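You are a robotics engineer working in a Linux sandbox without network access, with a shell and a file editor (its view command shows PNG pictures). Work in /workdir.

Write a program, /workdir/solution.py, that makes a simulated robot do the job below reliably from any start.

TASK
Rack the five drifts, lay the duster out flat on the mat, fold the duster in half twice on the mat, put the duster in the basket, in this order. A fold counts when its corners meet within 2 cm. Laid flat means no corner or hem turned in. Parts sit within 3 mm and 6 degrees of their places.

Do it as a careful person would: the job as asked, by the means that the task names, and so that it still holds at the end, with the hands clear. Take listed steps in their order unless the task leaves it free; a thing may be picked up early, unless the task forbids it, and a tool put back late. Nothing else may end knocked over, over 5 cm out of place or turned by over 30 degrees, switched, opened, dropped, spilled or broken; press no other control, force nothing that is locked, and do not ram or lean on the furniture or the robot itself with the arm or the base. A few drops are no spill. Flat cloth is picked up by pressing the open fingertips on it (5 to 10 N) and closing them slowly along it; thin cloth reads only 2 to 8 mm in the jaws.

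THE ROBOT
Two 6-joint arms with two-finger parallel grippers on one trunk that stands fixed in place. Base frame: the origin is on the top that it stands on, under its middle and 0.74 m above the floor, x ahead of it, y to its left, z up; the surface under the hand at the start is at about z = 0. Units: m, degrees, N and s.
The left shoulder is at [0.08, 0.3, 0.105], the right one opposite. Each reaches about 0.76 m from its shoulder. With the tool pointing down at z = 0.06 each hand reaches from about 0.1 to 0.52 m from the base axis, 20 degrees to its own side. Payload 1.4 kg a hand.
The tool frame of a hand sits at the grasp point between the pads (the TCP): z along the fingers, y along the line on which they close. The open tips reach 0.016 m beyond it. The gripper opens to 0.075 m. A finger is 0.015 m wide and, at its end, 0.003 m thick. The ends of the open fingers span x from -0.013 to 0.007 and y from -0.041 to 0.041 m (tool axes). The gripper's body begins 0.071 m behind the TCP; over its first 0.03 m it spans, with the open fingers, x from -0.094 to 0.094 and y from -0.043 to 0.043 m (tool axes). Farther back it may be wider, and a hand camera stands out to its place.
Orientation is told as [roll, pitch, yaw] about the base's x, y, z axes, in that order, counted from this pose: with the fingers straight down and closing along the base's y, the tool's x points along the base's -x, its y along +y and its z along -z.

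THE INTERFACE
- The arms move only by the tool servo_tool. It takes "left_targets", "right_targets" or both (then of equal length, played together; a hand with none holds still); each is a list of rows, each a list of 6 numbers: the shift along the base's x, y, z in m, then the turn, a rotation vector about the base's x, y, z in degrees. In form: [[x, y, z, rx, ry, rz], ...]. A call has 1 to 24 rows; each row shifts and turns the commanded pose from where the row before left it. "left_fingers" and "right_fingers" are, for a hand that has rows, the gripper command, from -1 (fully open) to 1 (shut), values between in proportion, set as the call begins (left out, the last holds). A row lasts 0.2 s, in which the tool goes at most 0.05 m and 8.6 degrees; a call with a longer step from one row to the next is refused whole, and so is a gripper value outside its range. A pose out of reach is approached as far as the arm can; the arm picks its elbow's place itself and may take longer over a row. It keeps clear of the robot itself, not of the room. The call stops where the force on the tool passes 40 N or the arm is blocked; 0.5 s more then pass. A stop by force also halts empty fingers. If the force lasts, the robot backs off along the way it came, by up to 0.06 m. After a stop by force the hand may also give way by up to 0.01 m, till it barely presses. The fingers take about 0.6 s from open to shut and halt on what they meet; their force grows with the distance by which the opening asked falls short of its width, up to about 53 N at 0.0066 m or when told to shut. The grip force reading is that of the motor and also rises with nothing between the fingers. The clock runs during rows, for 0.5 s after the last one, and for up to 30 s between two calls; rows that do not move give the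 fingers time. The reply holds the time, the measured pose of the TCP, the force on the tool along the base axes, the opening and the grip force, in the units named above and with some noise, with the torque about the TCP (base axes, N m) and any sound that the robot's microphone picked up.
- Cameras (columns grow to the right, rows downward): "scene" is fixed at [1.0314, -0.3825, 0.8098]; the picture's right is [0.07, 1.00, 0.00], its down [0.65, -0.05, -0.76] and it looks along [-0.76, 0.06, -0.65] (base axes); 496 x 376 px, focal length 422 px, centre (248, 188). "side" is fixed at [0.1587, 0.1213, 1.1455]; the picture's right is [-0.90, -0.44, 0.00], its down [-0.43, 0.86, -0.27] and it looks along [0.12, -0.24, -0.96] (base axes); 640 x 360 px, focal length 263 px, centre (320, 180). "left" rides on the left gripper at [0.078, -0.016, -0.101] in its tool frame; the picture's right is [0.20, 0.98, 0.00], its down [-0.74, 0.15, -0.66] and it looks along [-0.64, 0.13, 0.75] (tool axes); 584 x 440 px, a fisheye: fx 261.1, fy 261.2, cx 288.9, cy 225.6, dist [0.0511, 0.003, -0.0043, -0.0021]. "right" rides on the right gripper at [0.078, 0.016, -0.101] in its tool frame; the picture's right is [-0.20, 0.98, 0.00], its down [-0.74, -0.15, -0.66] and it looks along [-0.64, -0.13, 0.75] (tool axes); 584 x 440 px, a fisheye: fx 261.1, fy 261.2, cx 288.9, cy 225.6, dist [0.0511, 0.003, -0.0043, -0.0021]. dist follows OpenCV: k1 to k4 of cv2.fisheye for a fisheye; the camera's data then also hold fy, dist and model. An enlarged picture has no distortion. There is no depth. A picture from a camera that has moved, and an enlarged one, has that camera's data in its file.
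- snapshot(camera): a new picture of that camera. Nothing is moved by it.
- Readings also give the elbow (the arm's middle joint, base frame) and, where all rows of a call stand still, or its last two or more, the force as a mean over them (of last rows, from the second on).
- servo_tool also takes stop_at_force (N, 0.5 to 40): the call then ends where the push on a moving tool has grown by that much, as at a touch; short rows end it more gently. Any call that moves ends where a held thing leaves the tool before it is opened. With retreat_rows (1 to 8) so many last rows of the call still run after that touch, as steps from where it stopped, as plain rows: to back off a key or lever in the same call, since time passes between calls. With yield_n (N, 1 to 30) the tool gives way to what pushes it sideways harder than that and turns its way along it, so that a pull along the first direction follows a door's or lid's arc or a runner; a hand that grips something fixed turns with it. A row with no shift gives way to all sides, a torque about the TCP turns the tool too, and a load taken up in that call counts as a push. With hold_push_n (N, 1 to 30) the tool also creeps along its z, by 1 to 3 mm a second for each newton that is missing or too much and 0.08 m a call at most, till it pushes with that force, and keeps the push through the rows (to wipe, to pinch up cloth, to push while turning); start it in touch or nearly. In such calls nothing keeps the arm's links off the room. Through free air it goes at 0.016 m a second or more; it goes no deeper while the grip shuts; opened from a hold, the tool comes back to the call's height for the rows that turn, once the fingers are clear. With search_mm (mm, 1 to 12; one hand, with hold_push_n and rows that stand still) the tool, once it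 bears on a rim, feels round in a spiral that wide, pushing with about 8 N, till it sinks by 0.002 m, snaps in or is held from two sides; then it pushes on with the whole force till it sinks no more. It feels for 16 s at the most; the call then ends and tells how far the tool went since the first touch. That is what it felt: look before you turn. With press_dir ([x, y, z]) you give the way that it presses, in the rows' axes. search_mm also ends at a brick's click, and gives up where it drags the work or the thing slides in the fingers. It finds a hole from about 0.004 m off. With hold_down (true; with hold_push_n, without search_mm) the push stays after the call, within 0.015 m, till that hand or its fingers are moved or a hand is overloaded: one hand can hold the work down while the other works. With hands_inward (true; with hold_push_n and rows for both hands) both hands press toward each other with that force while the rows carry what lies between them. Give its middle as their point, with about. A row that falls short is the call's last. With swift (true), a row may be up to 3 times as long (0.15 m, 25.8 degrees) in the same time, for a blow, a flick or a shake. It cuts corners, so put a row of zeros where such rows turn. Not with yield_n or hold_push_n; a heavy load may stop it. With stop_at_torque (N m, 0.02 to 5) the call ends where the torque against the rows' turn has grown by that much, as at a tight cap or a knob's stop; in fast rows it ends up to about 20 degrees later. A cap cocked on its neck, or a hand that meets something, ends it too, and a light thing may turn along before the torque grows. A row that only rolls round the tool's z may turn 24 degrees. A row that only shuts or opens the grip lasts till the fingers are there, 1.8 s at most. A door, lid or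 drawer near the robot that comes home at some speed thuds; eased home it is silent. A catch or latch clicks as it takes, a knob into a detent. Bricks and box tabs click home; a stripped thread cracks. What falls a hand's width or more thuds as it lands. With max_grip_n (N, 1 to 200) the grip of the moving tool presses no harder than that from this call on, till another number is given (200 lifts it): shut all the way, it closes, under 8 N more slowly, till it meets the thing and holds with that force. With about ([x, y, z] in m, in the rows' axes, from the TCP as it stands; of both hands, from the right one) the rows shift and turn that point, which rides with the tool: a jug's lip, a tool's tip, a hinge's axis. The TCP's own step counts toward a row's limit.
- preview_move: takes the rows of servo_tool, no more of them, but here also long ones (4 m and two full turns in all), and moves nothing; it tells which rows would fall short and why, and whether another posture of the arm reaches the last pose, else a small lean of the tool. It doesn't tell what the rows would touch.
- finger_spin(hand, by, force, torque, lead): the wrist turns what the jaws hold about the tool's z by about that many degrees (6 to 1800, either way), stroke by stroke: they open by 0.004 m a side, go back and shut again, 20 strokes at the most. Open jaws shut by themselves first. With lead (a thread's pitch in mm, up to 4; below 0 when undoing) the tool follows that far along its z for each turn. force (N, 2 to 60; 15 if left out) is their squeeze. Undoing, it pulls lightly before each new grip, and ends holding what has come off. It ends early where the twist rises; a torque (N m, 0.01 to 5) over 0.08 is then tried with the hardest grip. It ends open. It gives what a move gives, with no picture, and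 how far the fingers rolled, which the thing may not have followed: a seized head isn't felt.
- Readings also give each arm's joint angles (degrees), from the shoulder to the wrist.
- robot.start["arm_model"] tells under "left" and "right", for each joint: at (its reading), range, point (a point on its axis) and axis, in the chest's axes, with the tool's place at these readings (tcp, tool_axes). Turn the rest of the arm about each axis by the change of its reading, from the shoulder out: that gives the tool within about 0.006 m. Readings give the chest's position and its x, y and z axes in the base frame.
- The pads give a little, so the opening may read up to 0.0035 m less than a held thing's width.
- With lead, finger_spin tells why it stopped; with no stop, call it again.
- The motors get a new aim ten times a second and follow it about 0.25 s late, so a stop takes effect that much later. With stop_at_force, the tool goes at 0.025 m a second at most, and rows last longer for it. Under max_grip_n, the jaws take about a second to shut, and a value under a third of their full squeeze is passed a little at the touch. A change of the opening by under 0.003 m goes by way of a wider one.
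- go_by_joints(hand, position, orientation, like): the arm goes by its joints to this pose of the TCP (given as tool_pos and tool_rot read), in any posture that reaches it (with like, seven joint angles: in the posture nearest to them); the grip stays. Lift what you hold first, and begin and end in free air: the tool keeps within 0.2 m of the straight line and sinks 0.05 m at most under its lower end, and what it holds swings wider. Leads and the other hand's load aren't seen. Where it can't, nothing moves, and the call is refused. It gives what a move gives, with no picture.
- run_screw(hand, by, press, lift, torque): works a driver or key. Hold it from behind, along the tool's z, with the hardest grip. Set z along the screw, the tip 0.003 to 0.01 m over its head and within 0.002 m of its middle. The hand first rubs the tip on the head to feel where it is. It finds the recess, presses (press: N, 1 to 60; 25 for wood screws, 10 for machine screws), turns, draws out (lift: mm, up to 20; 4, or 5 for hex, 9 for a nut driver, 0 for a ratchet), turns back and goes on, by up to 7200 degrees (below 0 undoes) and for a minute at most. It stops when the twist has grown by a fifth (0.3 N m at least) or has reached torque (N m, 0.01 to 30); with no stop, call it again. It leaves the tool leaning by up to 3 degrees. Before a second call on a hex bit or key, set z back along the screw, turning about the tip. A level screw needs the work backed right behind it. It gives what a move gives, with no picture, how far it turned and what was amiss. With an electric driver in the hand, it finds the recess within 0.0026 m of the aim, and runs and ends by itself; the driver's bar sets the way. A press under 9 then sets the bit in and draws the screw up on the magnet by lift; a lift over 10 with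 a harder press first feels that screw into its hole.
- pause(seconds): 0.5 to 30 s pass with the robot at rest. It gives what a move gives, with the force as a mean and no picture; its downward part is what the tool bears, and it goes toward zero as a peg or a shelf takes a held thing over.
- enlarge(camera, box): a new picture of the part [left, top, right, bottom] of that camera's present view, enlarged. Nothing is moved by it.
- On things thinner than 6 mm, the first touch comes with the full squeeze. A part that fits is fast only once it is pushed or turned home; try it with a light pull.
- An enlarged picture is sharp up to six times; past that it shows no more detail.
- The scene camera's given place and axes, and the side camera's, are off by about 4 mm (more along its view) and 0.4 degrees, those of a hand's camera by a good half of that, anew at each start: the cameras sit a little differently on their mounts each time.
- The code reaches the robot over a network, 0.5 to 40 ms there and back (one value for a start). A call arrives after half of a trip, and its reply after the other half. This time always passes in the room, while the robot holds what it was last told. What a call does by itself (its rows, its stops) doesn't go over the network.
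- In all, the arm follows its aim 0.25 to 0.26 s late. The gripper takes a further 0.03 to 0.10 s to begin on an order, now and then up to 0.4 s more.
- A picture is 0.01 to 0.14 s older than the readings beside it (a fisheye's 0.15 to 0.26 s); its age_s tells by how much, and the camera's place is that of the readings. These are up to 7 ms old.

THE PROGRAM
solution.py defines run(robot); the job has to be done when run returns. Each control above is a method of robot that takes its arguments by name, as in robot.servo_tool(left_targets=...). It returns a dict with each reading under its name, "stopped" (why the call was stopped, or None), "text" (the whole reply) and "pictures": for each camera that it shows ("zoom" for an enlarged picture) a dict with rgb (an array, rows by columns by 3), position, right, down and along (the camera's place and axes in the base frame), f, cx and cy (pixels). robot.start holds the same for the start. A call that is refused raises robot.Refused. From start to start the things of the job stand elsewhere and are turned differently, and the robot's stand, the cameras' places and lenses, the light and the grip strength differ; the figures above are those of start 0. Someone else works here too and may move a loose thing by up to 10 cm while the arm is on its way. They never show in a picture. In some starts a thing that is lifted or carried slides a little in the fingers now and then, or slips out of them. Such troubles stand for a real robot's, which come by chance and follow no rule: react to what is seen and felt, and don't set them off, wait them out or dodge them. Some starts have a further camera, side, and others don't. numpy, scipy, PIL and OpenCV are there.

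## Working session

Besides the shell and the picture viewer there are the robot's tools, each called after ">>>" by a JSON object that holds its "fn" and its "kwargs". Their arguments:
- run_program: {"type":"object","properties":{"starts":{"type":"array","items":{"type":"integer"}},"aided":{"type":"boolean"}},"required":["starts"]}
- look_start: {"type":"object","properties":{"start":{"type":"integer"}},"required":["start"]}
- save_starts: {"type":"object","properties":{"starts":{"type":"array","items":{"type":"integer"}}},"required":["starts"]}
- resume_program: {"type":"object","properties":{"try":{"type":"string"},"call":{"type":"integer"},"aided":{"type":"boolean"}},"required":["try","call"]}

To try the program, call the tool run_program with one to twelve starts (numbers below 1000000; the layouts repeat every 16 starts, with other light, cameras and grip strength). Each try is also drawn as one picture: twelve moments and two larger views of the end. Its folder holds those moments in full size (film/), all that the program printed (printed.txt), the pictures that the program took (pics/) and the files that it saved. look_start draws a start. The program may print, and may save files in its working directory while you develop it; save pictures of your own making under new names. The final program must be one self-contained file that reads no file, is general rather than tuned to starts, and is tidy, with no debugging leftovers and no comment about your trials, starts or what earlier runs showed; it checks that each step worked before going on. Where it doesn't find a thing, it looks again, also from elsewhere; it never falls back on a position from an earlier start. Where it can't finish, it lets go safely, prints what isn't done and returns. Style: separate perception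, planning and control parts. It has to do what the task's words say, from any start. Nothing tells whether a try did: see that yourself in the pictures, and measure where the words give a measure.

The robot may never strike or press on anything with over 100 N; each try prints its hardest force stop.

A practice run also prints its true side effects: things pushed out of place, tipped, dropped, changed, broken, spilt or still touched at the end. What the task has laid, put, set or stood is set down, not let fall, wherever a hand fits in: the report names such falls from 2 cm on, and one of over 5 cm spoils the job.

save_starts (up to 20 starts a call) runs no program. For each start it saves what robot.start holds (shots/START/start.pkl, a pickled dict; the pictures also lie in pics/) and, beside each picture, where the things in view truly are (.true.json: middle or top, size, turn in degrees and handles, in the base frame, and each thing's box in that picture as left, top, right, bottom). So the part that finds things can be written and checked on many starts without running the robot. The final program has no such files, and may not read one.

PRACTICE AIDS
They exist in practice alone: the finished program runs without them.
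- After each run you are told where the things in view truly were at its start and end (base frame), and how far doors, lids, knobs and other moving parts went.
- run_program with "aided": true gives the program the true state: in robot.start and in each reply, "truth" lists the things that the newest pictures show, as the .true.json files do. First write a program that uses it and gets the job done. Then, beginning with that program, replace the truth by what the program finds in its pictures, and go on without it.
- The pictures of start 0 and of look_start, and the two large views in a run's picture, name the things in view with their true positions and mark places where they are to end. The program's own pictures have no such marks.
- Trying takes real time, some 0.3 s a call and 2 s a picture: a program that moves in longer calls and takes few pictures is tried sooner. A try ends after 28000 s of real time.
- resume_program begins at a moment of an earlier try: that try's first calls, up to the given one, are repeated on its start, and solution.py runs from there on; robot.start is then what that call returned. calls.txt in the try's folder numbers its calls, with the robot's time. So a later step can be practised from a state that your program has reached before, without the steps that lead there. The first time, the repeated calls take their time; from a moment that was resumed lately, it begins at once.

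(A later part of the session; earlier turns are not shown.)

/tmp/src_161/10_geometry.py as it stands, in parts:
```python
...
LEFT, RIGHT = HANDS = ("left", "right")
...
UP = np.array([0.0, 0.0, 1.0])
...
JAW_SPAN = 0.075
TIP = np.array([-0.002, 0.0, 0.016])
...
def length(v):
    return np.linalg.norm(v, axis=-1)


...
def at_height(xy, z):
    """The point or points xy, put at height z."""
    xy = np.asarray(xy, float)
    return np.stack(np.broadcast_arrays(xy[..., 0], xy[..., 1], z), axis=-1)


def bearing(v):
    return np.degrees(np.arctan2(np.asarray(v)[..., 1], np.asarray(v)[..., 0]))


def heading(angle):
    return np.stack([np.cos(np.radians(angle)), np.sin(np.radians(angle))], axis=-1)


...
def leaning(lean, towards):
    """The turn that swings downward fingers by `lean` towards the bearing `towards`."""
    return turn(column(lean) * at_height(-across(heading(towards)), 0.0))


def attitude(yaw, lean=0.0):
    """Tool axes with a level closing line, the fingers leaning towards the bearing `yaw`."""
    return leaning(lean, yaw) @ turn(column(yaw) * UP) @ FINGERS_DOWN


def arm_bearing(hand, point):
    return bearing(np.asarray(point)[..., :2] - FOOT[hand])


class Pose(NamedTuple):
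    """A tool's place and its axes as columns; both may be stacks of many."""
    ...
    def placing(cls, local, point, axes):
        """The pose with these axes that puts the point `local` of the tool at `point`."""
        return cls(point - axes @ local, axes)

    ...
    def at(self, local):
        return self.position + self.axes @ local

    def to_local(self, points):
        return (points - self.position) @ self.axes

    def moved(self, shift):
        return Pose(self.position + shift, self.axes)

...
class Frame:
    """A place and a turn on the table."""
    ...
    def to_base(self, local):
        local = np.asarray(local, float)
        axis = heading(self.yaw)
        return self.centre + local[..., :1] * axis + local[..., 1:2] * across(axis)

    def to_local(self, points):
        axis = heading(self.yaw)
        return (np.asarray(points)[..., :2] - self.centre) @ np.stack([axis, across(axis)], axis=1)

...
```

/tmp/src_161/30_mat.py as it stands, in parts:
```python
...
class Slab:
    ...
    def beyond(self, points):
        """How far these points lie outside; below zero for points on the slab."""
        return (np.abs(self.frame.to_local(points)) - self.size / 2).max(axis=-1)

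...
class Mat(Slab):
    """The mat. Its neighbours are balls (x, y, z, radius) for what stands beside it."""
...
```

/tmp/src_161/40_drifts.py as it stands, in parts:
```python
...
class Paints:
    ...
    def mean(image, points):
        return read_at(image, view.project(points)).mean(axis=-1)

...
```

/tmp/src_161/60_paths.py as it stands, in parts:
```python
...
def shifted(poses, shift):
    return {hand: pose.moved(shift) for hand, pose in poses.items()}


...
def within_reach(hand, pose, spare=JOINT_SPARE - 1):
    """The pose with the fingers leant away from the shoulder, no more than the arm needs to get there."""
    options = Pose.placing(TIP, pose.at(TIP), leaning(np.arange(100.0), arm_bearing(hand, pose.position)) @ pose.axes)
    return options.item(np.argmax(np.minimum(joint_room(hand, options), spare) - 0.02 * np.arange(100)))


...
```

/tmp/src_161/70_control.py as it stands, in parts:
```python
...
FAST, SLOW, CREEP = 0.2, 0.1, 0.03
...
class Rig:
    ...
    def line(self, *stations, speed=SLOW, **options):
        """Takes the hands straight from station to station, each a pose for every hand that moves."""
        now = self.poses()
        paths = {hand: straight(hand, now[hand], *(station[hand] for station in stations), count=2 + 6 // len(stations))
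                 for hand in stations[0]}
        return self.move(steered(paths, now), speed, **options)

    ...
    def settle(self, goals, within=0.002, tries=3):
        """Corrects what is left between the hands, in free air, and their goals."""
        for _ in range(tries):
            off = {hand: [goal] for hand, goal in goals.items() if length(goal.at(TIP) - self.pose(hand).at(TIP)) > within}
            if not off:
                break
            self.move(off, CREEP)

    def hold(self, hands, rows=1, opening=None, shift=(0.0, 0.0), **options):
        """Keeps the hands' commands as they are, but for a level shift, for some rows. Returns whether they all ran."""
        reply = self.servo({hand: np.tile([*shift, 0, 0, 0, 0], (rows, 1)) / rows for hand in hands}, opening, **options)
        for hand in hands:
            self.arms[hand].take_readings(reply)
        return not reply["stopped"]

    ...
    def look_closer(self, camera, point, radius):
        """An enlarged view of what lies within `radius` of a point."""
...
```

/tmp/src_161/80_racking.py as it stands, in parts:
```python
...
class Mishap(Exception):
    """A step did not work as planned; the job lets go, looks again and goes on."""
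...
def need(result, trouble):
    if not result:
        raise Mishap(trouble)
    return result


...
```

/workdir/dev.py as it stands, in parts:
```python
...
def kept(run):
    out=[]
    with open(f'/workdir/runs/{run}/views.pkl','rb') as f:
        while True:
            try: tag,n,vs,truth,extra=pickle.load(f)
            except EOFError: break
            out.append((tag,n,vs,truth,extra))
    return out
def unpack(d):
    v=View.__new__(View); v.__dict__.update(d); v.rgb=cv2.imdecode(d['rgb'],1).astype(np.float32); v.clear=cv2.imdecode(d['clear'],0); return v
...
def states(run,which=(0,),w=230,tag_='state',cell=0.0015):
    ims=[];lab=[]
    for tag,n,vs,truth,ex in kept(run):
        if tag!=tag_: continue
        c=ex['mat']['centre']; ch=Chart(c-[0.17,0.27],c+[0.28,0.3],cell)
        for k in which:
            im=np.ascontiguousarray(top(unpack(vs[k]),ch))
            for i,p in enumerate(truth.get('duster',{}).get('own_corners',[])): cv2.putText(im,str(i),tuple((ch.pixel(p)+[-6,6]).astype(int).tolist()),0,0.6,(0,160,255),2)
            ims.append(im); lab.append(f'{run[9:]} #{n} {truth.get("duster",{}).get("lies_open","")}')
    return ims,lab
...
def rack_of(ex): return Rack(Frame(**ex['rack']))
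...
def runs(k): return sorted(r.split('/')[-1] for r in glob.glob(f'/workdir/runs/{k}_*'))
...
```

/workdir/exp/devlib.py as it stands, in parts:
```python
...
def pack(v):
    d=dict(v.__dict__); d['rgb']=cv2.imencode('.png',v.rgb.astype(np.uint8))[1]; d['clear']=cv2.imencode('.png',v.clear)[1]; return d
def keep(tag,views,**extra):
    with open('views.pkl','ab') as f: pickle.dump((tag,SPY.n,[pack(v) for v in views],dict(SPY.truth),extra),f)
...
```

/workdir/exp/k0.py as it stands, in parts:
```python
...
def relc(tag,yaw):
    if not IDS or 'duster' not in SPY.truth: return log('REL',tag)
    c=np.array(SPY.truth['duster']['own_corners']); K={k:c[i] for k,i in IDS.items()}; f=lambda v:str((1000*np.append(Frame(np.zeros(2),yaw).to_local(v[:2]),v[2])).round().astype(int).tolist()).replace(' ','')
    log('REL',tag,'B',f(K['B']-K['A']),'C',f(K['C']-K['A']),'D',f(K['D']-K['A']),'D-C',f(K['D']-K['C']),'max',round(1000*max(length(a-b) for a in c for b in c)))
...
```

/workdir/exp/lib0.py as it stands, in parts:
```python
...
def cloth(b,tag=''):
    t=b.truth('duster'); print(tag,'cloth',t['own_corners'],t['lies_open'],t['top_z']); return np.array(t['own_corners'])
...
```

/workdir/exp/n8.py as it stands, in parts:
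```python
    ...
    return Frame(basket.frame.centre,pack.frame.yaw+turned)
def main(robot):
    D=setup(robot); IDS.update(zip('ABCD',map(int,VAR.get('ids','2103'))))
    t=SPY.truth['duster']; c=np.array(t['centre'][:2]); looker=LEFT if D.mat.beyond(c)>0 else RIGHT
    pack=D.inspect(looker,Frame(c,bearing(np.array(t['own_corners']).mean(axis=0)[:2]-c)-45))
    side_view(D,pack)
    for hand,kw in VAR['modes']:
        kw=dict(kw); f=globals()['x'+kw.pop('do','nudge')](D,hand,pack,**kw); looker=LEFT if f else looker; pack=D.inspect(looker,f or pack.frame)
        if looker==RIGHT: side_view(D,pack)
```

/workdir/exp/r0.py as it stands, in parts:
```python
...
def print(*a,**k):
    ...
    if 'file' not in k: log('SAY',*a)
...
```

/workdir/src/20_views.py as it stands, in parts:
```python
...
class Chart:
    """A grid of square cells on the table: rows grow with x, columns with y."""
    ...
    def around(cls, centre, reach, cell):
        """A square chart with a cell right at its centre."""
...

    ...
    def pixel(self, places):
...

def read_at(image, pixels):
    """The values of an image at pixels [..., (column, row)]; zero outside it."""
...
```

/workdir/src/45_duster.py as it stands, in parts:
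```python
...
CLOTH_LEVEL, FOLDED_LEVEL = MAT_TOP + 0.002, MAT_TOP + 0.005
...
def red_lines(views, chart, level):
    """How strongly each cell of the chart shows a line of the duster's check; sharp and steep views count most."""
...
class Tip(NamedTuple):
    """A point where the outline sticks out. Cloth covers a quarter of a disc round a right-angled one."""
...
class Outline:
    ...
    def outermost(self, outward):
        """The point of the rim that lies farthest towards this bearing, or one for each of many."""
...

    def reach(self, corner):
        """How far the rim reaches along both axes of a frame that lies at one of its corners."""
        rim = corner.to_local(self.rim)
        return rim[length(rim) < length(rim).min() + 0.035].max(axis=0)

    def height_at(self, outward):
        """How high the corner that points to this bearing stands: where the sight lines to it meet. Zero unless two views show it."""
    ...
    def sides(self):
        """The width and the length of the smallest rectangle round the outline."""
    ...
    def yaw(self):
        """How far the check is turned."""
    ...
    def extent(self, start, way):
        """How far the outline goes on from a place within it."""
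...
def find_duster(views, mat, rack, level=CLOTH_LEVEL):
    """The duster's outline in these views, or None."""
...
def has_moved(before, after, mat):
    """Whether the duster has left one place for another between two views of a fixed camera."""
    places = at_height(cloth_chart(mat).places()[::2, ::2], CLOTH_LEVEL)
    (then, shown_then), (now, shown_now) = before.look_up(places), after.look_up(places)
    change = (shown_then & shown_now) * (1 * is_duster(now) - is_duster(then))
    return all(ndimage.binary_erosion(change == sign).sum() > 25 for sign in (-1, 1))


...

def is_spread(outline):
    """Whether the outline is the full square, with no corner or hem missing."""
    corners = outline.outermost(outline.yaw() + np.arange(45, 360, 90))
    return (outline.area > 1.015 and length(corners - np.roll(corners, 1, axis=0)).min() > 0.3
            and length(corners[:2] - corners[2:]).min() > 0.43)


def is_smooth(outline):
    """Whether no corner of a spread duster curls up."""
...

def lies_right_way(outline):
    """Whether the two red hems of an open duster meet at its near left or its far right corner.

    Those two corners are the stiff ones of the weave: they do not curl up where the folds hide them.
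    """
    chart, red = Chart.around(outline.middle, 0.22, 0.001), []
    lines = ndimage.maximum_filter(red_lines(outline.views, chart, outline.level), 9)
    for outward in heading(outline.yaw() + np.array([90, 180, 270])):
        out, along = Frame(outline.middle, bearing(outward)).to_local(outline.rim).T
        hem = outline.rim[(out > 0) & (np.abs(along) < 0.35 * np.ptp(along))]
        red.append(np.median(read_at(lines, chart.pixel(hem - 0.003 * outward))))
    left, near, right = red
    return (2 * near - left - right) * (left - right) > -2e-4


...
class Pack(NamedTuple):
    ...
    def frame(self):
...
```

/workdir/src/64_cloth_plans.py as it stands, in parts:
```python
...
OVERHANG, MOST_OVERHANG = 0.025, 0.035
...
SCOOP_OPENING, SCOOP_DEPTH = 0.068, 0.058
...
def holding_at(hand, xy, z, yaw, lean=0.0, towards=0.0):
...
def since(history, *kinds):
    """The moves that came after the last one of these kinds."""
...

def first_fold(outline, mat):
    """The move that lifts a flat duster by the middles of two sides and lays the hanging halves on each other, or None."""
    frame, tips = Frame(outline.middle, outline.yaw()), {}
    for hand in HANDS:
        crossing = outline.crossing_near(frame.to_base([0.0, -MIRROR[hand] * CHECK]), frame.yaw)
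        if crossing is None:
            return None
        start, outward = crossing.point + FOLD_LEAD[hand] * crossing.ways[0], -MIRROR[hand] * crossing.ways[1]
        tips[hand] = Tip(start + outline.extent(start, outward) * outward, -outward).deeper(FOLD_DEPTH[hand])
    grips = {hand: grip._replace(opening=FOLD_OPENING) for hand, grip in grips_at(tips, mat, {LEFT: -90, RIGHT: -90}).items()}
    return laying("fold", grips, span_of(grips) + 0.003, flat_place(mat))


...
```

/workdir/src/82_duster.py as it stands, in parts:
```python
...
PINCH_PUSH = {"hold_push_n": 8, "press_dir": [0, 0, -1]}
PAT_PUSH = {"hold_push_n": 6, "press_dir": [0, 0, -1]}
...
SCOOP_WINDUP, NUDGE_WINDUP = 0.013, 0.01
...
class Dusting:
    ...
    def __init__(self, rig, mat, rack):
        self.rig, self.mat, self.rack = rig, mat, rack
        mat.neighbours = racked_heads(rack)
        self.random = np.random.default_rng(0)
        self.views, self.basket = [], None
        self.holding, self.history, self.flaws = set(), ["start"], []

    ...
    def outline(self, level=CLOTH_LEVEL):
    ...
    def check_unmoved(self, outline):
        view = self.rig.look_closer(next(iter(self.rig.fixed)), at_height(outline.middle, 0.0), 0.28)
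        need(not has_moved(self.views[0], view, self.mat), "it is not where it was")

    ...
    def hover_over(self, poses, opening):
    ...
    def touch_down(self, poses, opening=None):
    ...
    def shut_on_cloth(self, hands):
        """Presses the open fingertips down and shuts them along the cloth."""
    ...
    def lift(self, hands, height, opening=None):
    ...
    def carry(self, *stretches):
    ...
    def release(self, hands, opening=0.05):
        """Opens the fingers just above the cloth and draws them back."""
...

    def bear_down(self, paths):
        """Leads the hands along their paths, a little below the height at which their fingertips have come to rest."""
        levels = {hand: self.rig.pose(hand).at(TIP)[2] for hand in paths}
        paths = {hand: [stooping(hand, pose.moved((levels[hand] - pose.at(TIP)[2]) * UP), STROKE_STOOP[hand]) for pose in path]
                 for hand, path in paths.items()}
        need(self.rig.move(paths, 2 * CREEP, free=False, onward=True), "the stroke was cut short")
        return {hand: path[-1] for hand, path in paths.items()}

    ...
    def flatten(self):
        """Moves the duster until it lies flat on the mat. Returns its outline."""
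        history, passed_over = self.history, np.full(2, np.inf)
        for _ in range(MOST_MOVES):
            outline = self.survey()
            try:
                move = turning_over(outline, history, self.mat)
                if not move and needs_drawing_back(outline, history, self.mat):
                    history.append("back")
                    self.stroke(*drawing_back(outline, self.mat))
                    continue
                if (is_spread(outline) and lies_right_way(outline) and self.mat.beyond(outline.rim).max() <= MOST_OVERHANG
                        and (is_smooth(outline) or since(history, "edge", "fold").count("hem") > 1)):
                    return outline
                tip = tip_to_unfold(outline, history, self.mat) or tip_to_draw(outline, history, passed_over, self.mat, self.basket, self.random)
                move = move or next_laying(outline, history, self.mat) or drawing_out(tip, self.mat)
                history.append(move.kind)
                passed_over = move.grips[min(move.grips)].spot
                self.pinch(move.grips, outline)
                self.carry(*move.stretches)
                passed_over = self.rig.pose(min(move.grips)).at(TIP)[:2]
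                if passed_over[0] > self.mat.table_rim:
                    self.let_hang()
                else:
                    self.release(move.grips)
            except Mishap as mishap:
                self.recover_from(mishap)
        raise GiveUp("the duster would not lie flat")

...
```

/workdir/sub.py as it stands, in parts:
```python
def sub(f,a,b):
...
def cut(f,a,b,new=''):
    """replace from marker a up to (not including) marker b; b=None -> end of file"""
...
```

View /workdir/my/s192.png

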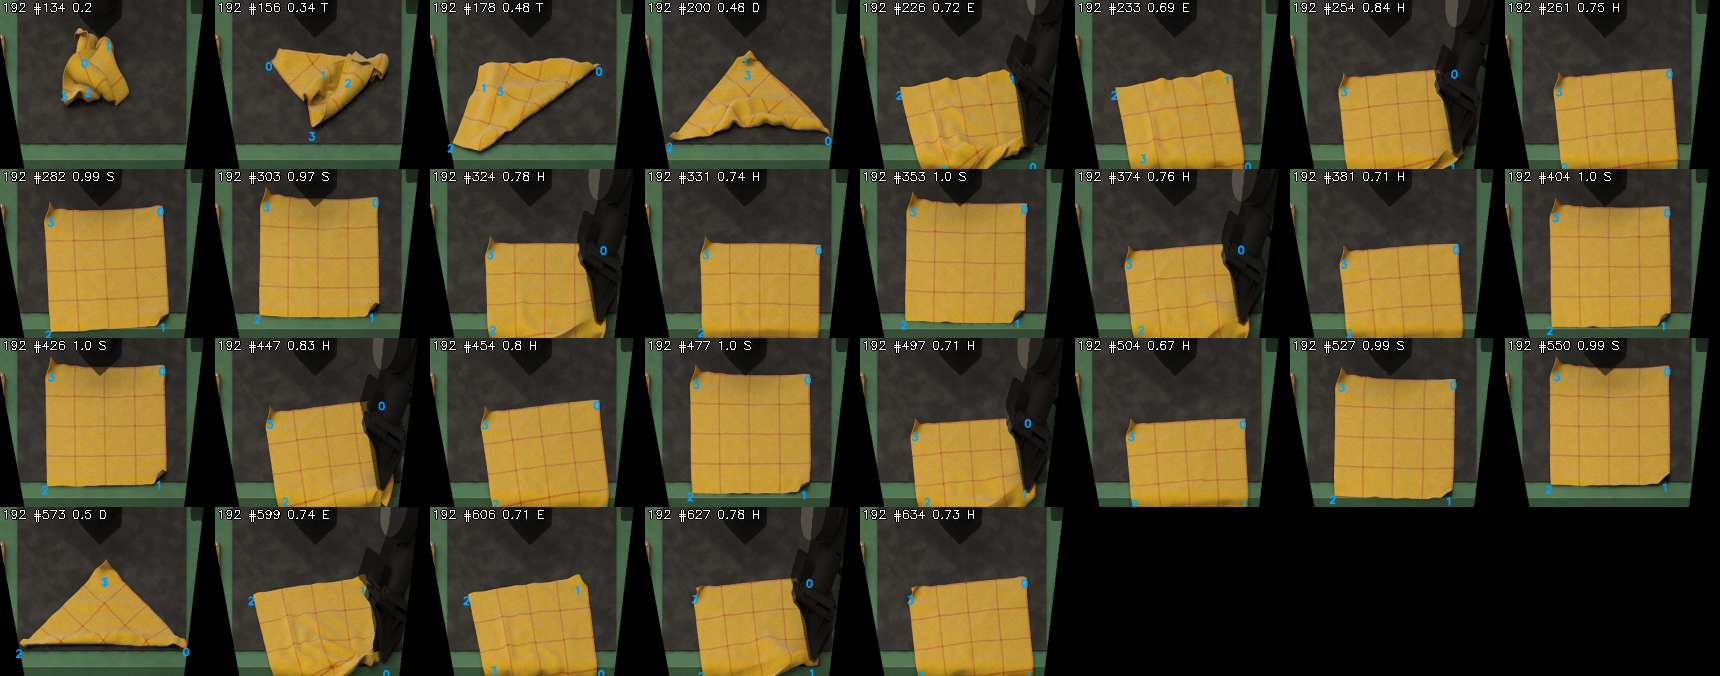

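View /workdir/my/s197.png

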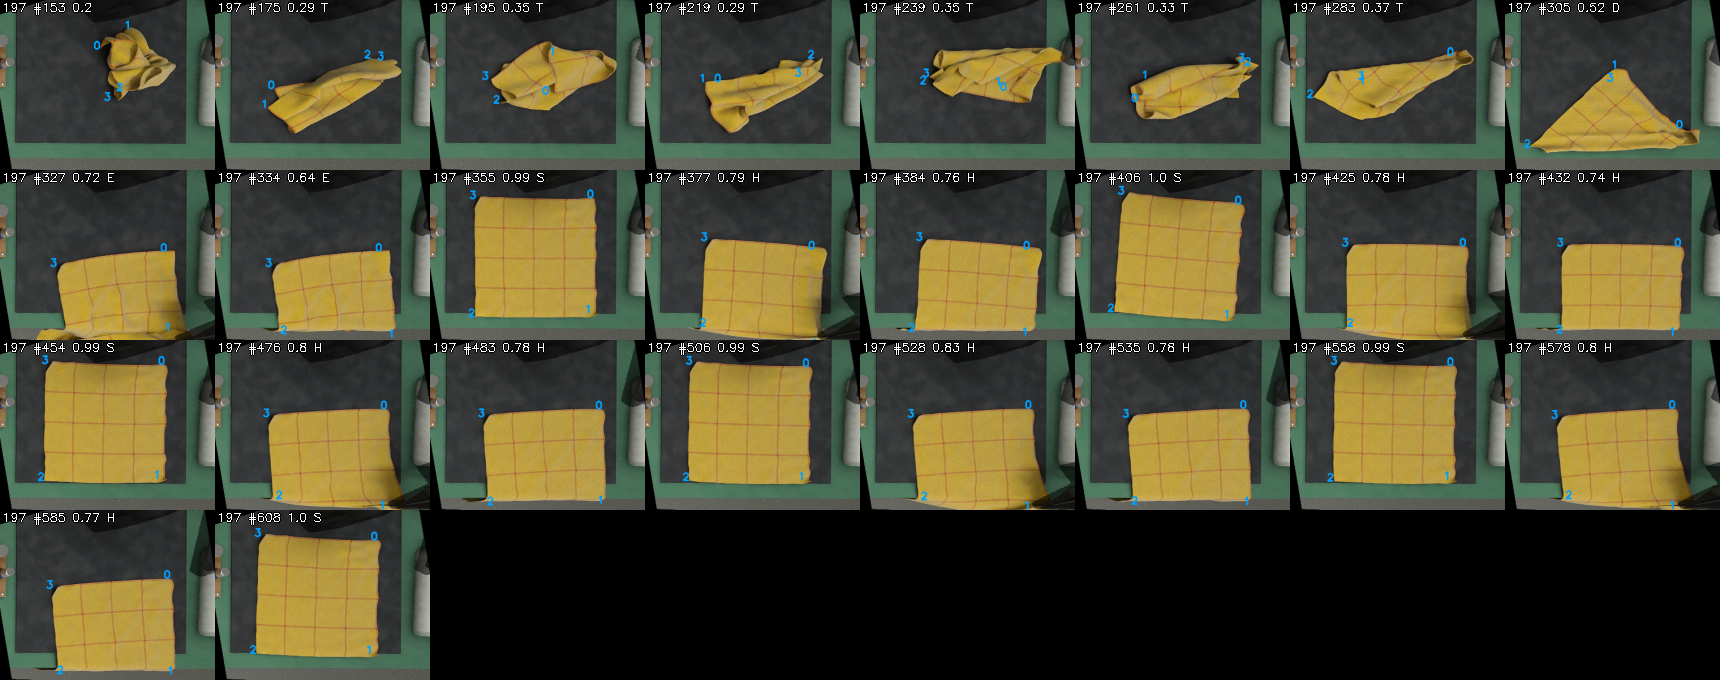

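View /workdir/my/s204.png

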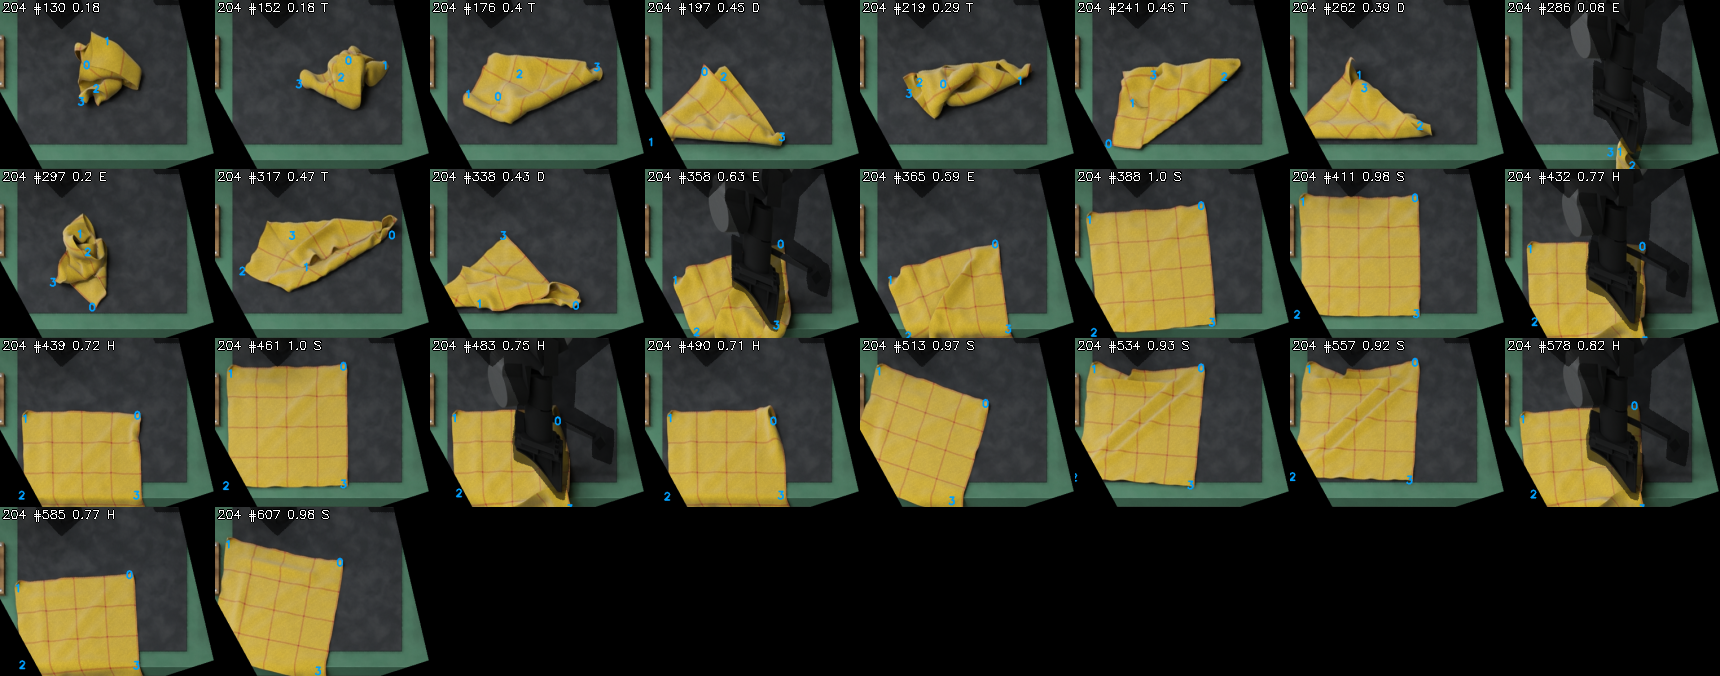

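View /workdir/my/s199.png

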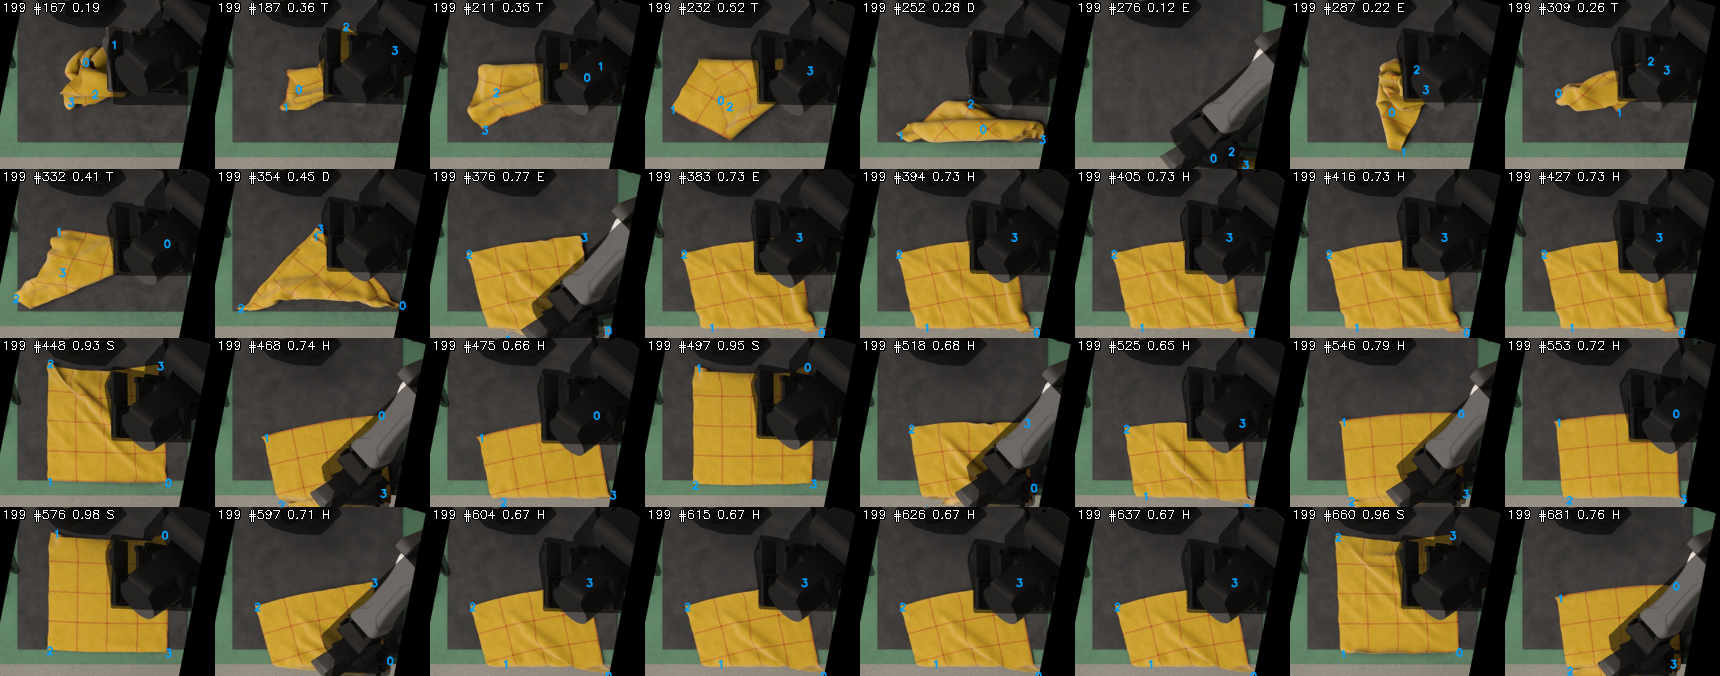

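```bash
cd /workdir; cat > /tmp/a.py <<'E'
from dev import *
import sys
def red3(outline):
    chart, red = Chart.around(outline.middle, 0.22, 0.001), []
    lines = ndimage.maximum_filter(red_lines(outline.views, chart, outline.level), 9)
    for outward in heading(outline.yaw() + np.array([90, 180, 270,0])):
        out, along = Frame(outline.middle, bearing(outward)).to_local(outline.rim).T
        hem = outline.rim[(out > 0) & (np.abs(along) < 0.35 * np.ptp(along))]
        red.append(np.median(read_at(lines, chart.pixel(hem - 0.003 * outward))))
    return np.array(red)
f=lambda v:str((1000*np.array(v)).round().astype(int).tolist()).replace(' ','')
for run in runs(sys.argv[1]):
    for tag,n,vs,tr,ex in kept(run):
        if tag!='state' or tr['duster']['lies_open']<0.95: continue
        mat=Mat(Frame(**ex['mat'])); o=find_duster([unpack(v) for v in vs],mat,rack_of(ex)); yaw=o.yaw()
        box=cv2.boxPoints(cv2.minAreaRect((1000*o.rim).astype(np.float32)))/1000
        B=yaw+np.arange(45,360,90); c=np.array(tr['duster']['own_corners']); ids=[int(np.argmax(c[:,:2]@heading(b))) for b in B]
        miss=[];tm=[]
        for b,i in zip(B,ids):
            tip=Frame(o.outermost(b),b-45); rim=tip.to_local(o.rim); r=rim[length(rim)<0.05].max(axis=0); miss.append(r.sum()/2**.5); tm.append((tip.to_base(r)-c[i,:2])@heading(b))
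        print(run[9:],n,tr['duster']['lies_open'],round(o.area,3),'sp',int(is_spread(o)),'sm',int(is_smooth(o)),'ids',''.join(map(str,ids)),'miss',f(miss),'true',f(tm),'h',f([o.height_at(b) for b in B]),'z',f(c[ids,2]),'red',f(red3(o)),'' if lies_right_way(o)==(ids[1]%2==0) else 'WRONG')
E
(python3 - 162 < /tmp/a.py > /tmp/a1.txt &  python3 - 158 < /tmp/a.py > /tmp/a2.txt; wait); cat /tmp/a1.txt /tmp/a2.txt; for s in $(seq 0 15); do python3 -c "
import json,glob
g=glob.glob('/workdir/shots/$s/pics/*scene.json'); print($s,json.load(open(g[0]))['position'] if g else '',end='; ')"; done
```

```text
192 282 0.99 1.026 sp 0 sm 0 ids 1032 miss [15,4,17,4] true [6,17,36,-17] h [18,6,27,-2] z [21,4,28,-2] red [32,34,3,2] 
192 303 0.97 1.035 sp 1 sm 0 ids 1032 miss [17,3,9,5] true [8,16,48,-10] h [13,6,0,1] z [25,4,28,1] red [32,35,2,4] 
192 353 1.0 1.042 sp 0 sm 0 ids 1032 miss [18,5,18,5] true [9,17,39,-12] h [9,6,0,1] z [23,4,28,1] red [33,33,2,4] 
192 404 1.0 1.041 sp 0 sm 0 ids 1032 miss [17,4,16,3] true [10,17,35,-13] h [9,6,26,1] z [22,4,28,1] red [32,33,2,3] 
192 426 1.0 1.045 sp 0 sm 0 ids 1032 miss [19,3,10,4] true [11,16,49,-13] h [11,6,0,1] z [25,4,28,1] red [32,34,2,4] 
192 477 1.0 1.036 sp 0 sm 0 ids 1032 miss [16,3,16,5] true [6,16,35,-11] h [17,6,0,1] z [21,4,28,1] red [32,34,2,3] 
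192 527 0.99 1.031 sp 0 sm 0 ids 1032 miss [6,4,15,6] true [-5,16,35,-11] h [13,4,26,1] z [17,4,28,1] red [31,32,2,2] 
192 550 0.99 1.042 sp 0 sm 0 ids 1032 miss [12,3,18,4] true [2,16,44,-11] h [14,6,0,2] z [22,4,28,3] red [32,33,2,4] 
193 348 1.0 1.041 sp 1 sm 1 ids 1032 miss [5,3,6,3] true [2,8,5,-6] h [0,6,0,5] z [4,4,5,6] red [30,34,2,2] 
193 578 1.0 1.039 sp 1 sm 1 ids 3210 miss [5,3,5,5] true [2,9,6,-3] h [0,6,0,5] z [2,5,12,8] red [2,3,34,38] 
194 348 1.0 1.041 sp 1 sm 1 ids 1230 miss [6,3,5,5] true [-5,-3,9,8] h [0,7,0,5] z [2,5,4,4] red [4,3,36,43] 
195 435 0.98 1.045 sp 1 sm 1 ids 3210 miss [6,3,5,6] true [15,10,-8,-4] h [7,7,3,2] z [4,4,6,2] red [3,4,38,48] 
196 397 0.99 1.023 sp 1 sm 1 ids 1230 miss [5,3,4,4] true [-6,15,13,-13] h [0,8,0,4] z [1,7,7,6] red [3,3,31,47] 
197 355 0.99 1.05 sp 0 sm 0 ids 1032 miss [12,3,13,2] true [26,1,-3,2] h [0,5,0,4] z [15,4,17,6] red [33,41,3,2] 
197 406 1.0 1.048 sp 0 sm 0 ids 1032 miss [12,5,13,4] true [25,3,-2,3] h [0,8,0,5] z [13,4,17,6] red [33,40,2,2] 
197 454 0.99 1.047 sp 0 sm 0 ids 1032 miss [11,3,14,2] true [27,1,-1,3] h [0,7,0,5] z [15,4,18,5] red [34,45,3,3] 
197 506 0.99 1.044 sp 0 sm 0 ids 1032 miss [10,4,13,7] true [25,0,-2,7] h [0,9,0,7] z [16,4,17,7] red [33,44,3,3] 
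197 558 0.99 1.046 sp 0 sm 0 ids 1032 miss [10,3,14,6] true [25,0,-2,5] h [0,7,0,7] z [16,4,17,7] red [32,43,3,3] 
197 608 1.0 1.039 sp 0 sm 0 ids 1032 miss [11,3,14,4] true [25,0,-1,4] h [0,6,0,5] z [15,4,17,6] red [34,42,2,2] 
198 311 1.0 1.021 sp 1 sm 1 ids 1032 miss [4,3,8,5] true [3,8,-2,-10] h [1,5,0,-1] z [1,4,1,1] red [32,33,3,2] 
198 334 1.0 1.009 sp 0 sm 1 ids 1032 miss [5,2,10,4] true [6,6,-3,-12] h [1,6,0,-4] z [2,4,1,1] red [32,34,4,2] 
198 386 0.99 1.015 sp 0 sm 1 ids 1032 miss [4,2,8,5] true [7,7,-2,-11] h [1,5,0,-3] z [2,4,1,1] red [32,35,3,3] 
198 437 1.0 1.038 sp 1 sm 1 ids 1032 miss [7,1,7,8] true [8,8,-1,-8] h [1,6,0,-1] z [1,4,1,1] red [32,36,3,2] 
198 458 0.99 1.039 sp 1 sm 1 ids 1032 miss [7,3,8,7] true [9,8,-1,-5] h [2,6,0,2] z [1,4,1,1] red [30,36,3,3] 
199 497 0.95 0.998 sp 0 sm 0 ids 3012 miss [6,8,8,3] true [-3,9,18,2] h [2,5,0,7] z [1,4,13,9] red [34,5,3,2] WRONG
199 576 0.98 1.006 sp 0 sm 0 ids 3012 miss [4,8,8,4] true [-5,9,19,2] h [3,5,0,5] z [4,4,17,7] red [34,5,2,2] WRONG
199 660 0.96 1.006 sp 0 sm 0 ids 0321 miss [6,6,4,6] true [-2,5,11,3] h [2,7,0,1] z [3,7,4,1] red [34,5,3,34] 
200 291 1.0 1.046 sp 1 sm 1 ids 1032 miss [3,4,5,3] true [-6,0,12,4] h [0,8,0,7] z [4,8,4,6] red [33,38,2,2] 
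200 386 1.0 1.048 sp 1 sm 1 ids 1032 miss [4,4,6,3] true [-7,-1,13,5] h [0,6,0,5] z [4,4,4,4] red [34,39,2,2] 
201 302 1.0 1.06 sp 1 sm 1 ids 1230 miss [4,3,5,4] true [7,-2,0,8] h [0,5,0,4] z [4,4,4,4] red [2,3,36,48] 
202 390 1.0 1.046 sp 1 sm 1 ids 3012 miss [4,3,3,2] true [7,-2,-4,5] h [0,8,0,6] z [4,7,4,7] red [39,43,2,3] 
204 388 1.0 1.019 sp 0 sm 0 ids 3012 miss [5,6,12,5] true [12,10,15,-15] h [1,12,13,5] z [1,14,19,-2] red [34,34,2,2] 
204 411 0.98 1.031 sp 1 sm 0 ids 3012 miss [5,5,13,2] true [9,10,17,-6] h [2,12,0,6] z [1,14,19,3] red [30,35,3,2] 
204 461 1.0 1.043 sp 0 sm 0 ids 3012 miss [7,5,13,1] true [11,10,16,-5] h [2,14,0,6] z [1,15,19,4] red [31,34,2,2] 
204 513 0.97 0.963 sp 0 sm 0 ids 3012 miss [13,8,12,4] true [12,14,18,-7] h [-18,13,0,3] z [-43,16,19,1] red [33,34,2,3] 
204 607 0.98 0.975 sp 0 sm 0 ids 3012 miss [8,5,12,5] true [3,11,14,-3] h [-18,13,0,4] z [-30,15,20,1] red [35,33,2,2] 
179 432 0.95 0.994 sp 0 sm 0 ids 1032 miss [10,4,15,6] true [12,10,13,-5] h [11,6,0,2] z [1,6,21,1] red [32,36,3,2] 
179 514 0.99 1.036 sp 1 sm 0 ids 1032 miss [7,4,13,4] true [9,10,13,-3] h [4,6,0,9] z [1,5,21,6] red [33,37,3,2] 
180 267 1.0 1.044 sp 1 sm 1 ids 1230 miss [2,3,2,4] true [-5,-6,7,9] h [0,7,0,3] z [4,7,4,4] red [2,3,35,39] 
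180 537 0.99 1.044 sp 1 sm 1 ids 1032 miss [12,5,3,2] true [7,-3,9,10] h [10,11,0,7] z [14,14,8,9] red [35,35,2,2] 
181 319 1.0 1.056 sp 1 sm 1 ids 1032 miss [3,3,2,4] true [1,3,3,0] h [0,5,0,4] z [3,4,5,5] red [32,42,1,2] 
181 630 1.0 1.015 sp 0 sm 0 ids 3210 miss [13,3,4,4] true [23,4,6,1] h [3,8,0,3] z [-26,9,11,4] red [2,2,37,42] 
182 361 1.0 1.037 sp 1 sm 1 ids 1032 miss [4,4,4,4] true [5,-2,-3,5] h [4,9,0,-3] z [4,7,3,1] red [33,33,2,2] 
183 384 0.99 1.051 sp 1 sm 1 ids 1230 miss [4,3,8,6] true [-3,0,11,6] h [0,8,0,0] z [4,7,4,1] red [3,4,33,37] 
184 330 1.0 1.049 sp 1 sm 1 ids 1230 miss [6,3,3,4] true [-6,-6,13,10] h [0,8,0,7] z [4,9,4,8] red [2,2,35,43] 
185 353 1.0 1.049 sp 1 sm 1 ids 3210 miss [4,6,6,4] true [2,4,7,4] h [1,6,0,4] z [1,4,4,4] red [4,3,34,40] 
186 318 1.0 1.058 sp 1 sm 0 ids 1032 miss [13,3,4,2] true [20,7,-1,-4] h [10,6,0,3] z [16,4,4,4] red [30,37,3,3] 
186 369 1.0 1.036 sp 1 sm 0 ids 1032 miss [12,2,6,5] true [20,8,0,-2] h [0,5,0,3] z [13,4,5,4] red [30,34,3,2] 
186 392 0.99 1.047 sp 1 sm 0 ids 1032 miss [12,3,5,5] true [19,8,0,-2] h [10,7,0,4] z [16,4,4,4] red [31,38,3,2] 
187 387 1.0 1.051 sp 1 sm 1 ids 1032 miss [4,2,3,5] true [-7,10,11,-7] h [1,9,0,0] z [1,8,6,1] red [38,37,2,2] 
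188 474 0.98 1.015 sp 0 sm 1 ids 1032 miss [7,3,5,8] true [3,7,-2,-6] h [1,8,0,1] z [3,7,1,1] red [35,39,2,3] 
188 526 1.0 1.018 sp 1 sm 0 ids 1032 miss [7,4,8,8] true [3,8,1,-6] h [1,10,0,-5] z [4,8,1,1] red [33,39,3,3] 
190 270 1.0 1.047 sp 1 sm 1 ids 1032 miss [4,3,7,5] true [5,-5,2,7] h [4,10,0,1] z [4,8,1,1] red [40,41,2,2] 
191 285 1.0 1.025 sp 1 sm 1 ids 1230 miss [3,2,3,4] true [-9,4,8,-4] h [1,7,0,1] z [1,4,1,4] red [3,3,46,48] 
191 307 0.97 1.014 sp 0 sm 1 ids 1230 miss [4,2,7,2] true [-6,5,10,-4] h [4,8,0,3] z [4,4,1,5] red [3,4,39,46] 
191 356 0.99 1.026 sp 1 sm 1 ids 1230 miss [4,5,3,6] true [-7,9,8,-1] h [3,6,0,-1] z [3,4,1,3] red [3,4,34,47] 
0 [1.0314, -0.3825, 0.8098]; 1 [1.3885, -0.5701, 0.9166]; 2 [0.8674, -0.7834, 0.7906]; 3 [0.0968, -1.1919, 0.6828]; 4 [0.8325, -0.5184, 0.9501]; 5 [0.6321, -0.8203, 0.9416]; 6 [0.987, 0.2107, 0.7838]; 7 [1.2469, -0.0569, 1.0814]; 8 [0.8478, -0.4322, 0.9622]; 9 [0.9535, -0.7285, 0.6795]; 10 [1.0144, -0.1871, 0.8075]; 11 [0.4199, -0.9002, 0.9623]; 12 [0.9297, 0.1989, 0.8424]; 13 [1.1652, -1.0673, 0.89]; 14 [0.9245, -0.3391, 0.9231]; 15 [0.87, -0.7064, 0.7543]; 
```

```bash
cd /workdir; cp -r src /tmp/src_167; python3 - <<'E'
from sub import *
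f='src/45_duster.py'
cut(f,'def is_spread','def lies_right_way','''def square_corners(outline):
    """For each corner of an open duster: where its hems would meet, and how far the cloth falls short of that."""
    corners = []
    for outward in outline.yaw() + np.arange(45, 360, 90):
        tip = Frame(outline.outermost(outward), outward - 45)
        reach = outline.reach(tip, 0.05)
        corners.append((Tip(tip.to_base(reach), -heading(outward), 0.25), reach @ heading(45)))
    return corners


def is_spread(outline, lacking=0.0165):
    """Whether the outline is the full square, with no hem missing and no corner lacking this much."""
    return outline.area > 1.005 and outline.sides()[0] > 0.305 and all(short < lacking for _, short in square_corners(outline))


def curled_corners(outline):
    """The corners that curl up, if that is all that is amiss with the duster."""
    return [tip for tip, short in square_corners(outline) if short > 0.0105] if is_spread(outline, 0.03) else []


''')
sub(f,'''    def reach(self, corner):
        """How far the rim reaches along both axes of a frame that lies at one of its corners."""
        rim = corner.to_local(self.rim)
        return rim[length(rim) < length(rim).min() + 0.035].max(axis=0)''','''    def reach(self, corner, within=0.035):
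        """How far the rim near one of its corners reaches along both axes of a frame that lies there."""
        rim = corner.to_local(self.rim)
        return rim[length(rim) < length(rim).min() + within].max(axis=0)''')
sub(f,'np.array([90, 180, 270])','np.array([90, 180, 270, 360])')
sub(f,'''    left, near, right = red
    return (2 * near - left - right) * (left - right) > -2e-4''','''    left, near, right, far = red - np.mean(red[::2])
    return (near - 2 * far * (outline.area > 0.98)) * (left - right) > -1e-4''')
sub(f,'change = (shown_then & shown_now) *','change = ndimage.binary_erosion(shown_then & shown_now, iterations=4) *')
f='src/64_cloth_plans.py'
sub(f,'def first_fold','''def smoothing(corner):
    """Stations that lead the right fingertips out over a corner, just above the cloth."""
    spots = [corner.point + depth * corner.inward for depth in (0.055, 0.009)]
    return [{RIGHT: holding_at(RIGHT, spot, CLOTH_LEVEL + 0.005, arm_bearing(RIGHT, spot))} for spot in spots]


def first_fold''')
f='src/82_duster.py'
sub(f,'''                if (is_spread(outline) and lies_right_way(outline) and self.mat.beyond(outline.rim).max() <= MOST_OVERHANG
                        and (is_smooth(outline) or since(history, "edge", "fold").count("hem") > 1)):
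                    return outline
''','''                if not move and history[-1] != "smooth" and curled_corners(outline):
                    history.append("smooth")
                    self.smooth(outline)
                    continue
                if is_spread(outline) and lies_right_way(outline) and self.mat.beyond(outline.rim).max() <= MOST_OVERHANG:
                    return outline
''')
sub(f,'''    def bear_down(''','''    def smooth(self, outline):
        """Brushes the corners that curl up outwards and presses them down."""
        rig = self.rig
        for corner in curled_corners(outline):
            start, end = smoothing(corner)
            self.hover_over(start, 0.01)
            for station in (start, end):
                rig.line(station, speed=2 * CREEP)
                rig.settle(station, tries=2)
            rig.line(shifted(end, -0.009 * UP), speed=CREEP, free=False)
            rig.hold([RIGHT], rows=10, **PAT_PUSH)
            self.lift([RIGHT], 0.05)

    def bear_down(''')
sub(f,'''        view = self.rig.look_closer(next(iter(self.rig.fixed)), at_height(outline.middle, 0.0), 0.28)
        need(not has_moved(self.views[0], view, self.mat), "it is not where it was")''','''        """Makes sure that the duster is still within this outline; a doubt that a second look has cleared is not raised again."""
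        view = self.rig.look_closer(next(iter(self.rig.fixed)), at_height(outline.middle, 0.0), 0.28)
        if length(outline.middle - self.doubted) > 0.005 and has_moved(self.views[0], view, self.mat):
            self.doubted = outline.middle
            raise Mishap("it is not where it was")''')
sub(f,'self.views, self.basket = [], None','self.views, self.basket, self.doubted = [], None, np.full(2, np.inf)')
s=open('exp/n8.py').read()
s=s.replace("def main","""def xscoop2(D,hand,pack,side=-0.025,way=(-0.06,0.05)):
    global scooping
    rig=D.rig; old=scooping; yaw=pack.frame.yaw+90
    within = Frame(pack.outline.middle, yaw).to_base([0.0, side])
    spot = within - (pack.outline.extent(within, -heading(yaw)) - SCOOP_DEPTH + SCOOP_OPENING / 2) * heading(yaw)
    pose=within_reach(RIGHT, Pose.placing(TIP, at_height(spot, CLOTH_LEVEL), leaning(4.5, yaw) @ attitude(yaw - 90))); inward=heading(yaw)
    D.hover_over({RIGHT: pose}, JAW_SPAN); D.touch_down({RIGHT: pose}, SCOOP_OPENING)
    pin = pose.at(TIP)[:2] @ inward + SCOOP_OPENING / 2
    rig.hold([RIGHT], rows=5, **PINCH_PUSH); rig.hold([RIGHT], rows=2, shift=SCOOP_WINDUP * inward, **PINCH_PUSH)
    for opening in np.linspace(SCOOP_OPENING, 0.029, 5)[1:]:
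        lag = pin - opening / 2 - rig.pose(RIGHT).at(TIP)[:2] @ inward
        rig.hold([RIGHT], opening=opening, shift=np.clip(lag, 0.003, 0.012) * inward, **PINCH_PUSH)
    D.shut_on_cloth([RIGHT])
    def note(tag): keep('n',[rig.look_closer('scene',at_height(pack.outline.middle-0.03*inward,0.02),0.14)]); relc(f'{tag} {rig.opening(RIGHT)}',pack.frame.yaw)
    note('scooped'); p=rig.pose(RIGHT)
    D.carry([{RIGHT:p.moved(at_height(0.0*inward,way[1]))}]); note('up')
    D.carry([{RIGHT:p.moved(at_height(way[0]*inward,-0.012))}]); note('down'); D.release([RIGHT],0.025)
def main""")
open('exp/n8.py','w').write(s)
E
cat sub.py; ./var n8 "modes=[('right',dict(do='scoop2',way=(-0.03,0.05)))]"
```

```text
def sub(f,a,b):
    s=open(f).read(); assert s.count(a)==1,(f,s.count(a),a); open(f,'w').write(s.replace(a,b))
def cut(f,a,b,new=''):
    """replace from marker a up to (not including) marker b; b=None -> end of file"""
    s=open(f).read(); i=s.index(a); j=len(s) if b is None else s.index(b,i); open(f,'w').write(s[:i]+new+s[j:])
```

>>> {"fn": "resume_program", "kwargs": {"try": "162_start194", "call": 407, "aided": true}}

```text
start 194: the program ran to its end; ended at 560 s after 36 calls; force stops 0; side effects: none; picture: runs/168_start194/film.png
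truly, at the start (base frame, m): red bearing drift middle [0.355, -0.641, 0.025], turned 169.0 degrees; purple bearing drift middle [0.279, -0.804, 0.025], turned -100.0 degrees; blue bearing drift middle [0.417, -0.64, 0.025], turned -56.0 degrees; green bearing drift middle [0.401, -0.736, 0.025], turned -115.0 degrees; orange bearing drift middle [0.352, -0.593, 0.025], turned -52.0 degrees; duster middle [0.257, -0.333, 0.027], its own corners [[0.227, -0.379, 0.005], [0.162, -0.323, 0.005], [0.284, -0.336, 0.065], [0.33, -0.383, 0.004]], 20% lying open; mat top [0.22, -0.3, 0.003], turned 90.0 degrees; cloth basket top [0.294, 0.088, 0.004], turned 102.0 degrees; basket middle [0.294, 0.088, 0.02], turned 102.0 degrees; clipboard middle [-0.105, -0.72, 0.009], turned 176.0 degrees
truly, at the end (base frame, m): red bearing drift middle [0.227, -0.683, 0.033], turned 155.0 degrees; purple bearing drift middle [0.227, -0.635, 0.033], turned -94.0 degrees; blue bearing drift middle [0.227, -0.587, 0.033], turned -73.0 degrees; green bearing drift middle [0.175, -0.663, 0.033], turned -140.0 degrees; orange bearing drift middle [0.175, -0.607, 0.033], turned -53.0 degrees; duster middle [0.327, -0.226, 0.009], its own corners [[0.397, -0.144, 0.007], [0.403, -0.154, 0.005], [0.402, -0.152, 0.004], [0.417, -0.189, 0.004]], 26% lying open; mat top [0.22, -0.3, 0.003], turned 90.0 degrees; cloth basket top [0.294, 0.088, 0.004], turned 102.0 degrees; basket middle [0.294, 0.088, 0.02], turned 102.0 degrees
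real 52 cpu 3
```

```bash
cd /workdir; ./rl 4 340
```

```text
10:57:57
#8] mat gap 33 sb 12 B [1,-2,1] C [-8,11,2] D [10,-13,0] D-C [18,-25,-2] max 31
#24] scooped 0.0042 B [1,-1,1] C [-9,10,2] D [19,-29,0] D-C [28,-39,-2] max 48
#26] up 0.0042 B [2,-1,1] C [-6,10,2] D [19,-38,3] D-C [24,-47,1] max 53
#28] down 0.0042 B [1,-2,1] C [-6,8,3] D [17,-38,0] D-C [22,-46,-3] max 51
#35] mat gap 49 sb 16 B [1,-2,1] C [-7,7,3] D [23,-33,0] D-C [29,-40,-3] max 49
#36] SAY real 52 cpu 3
```

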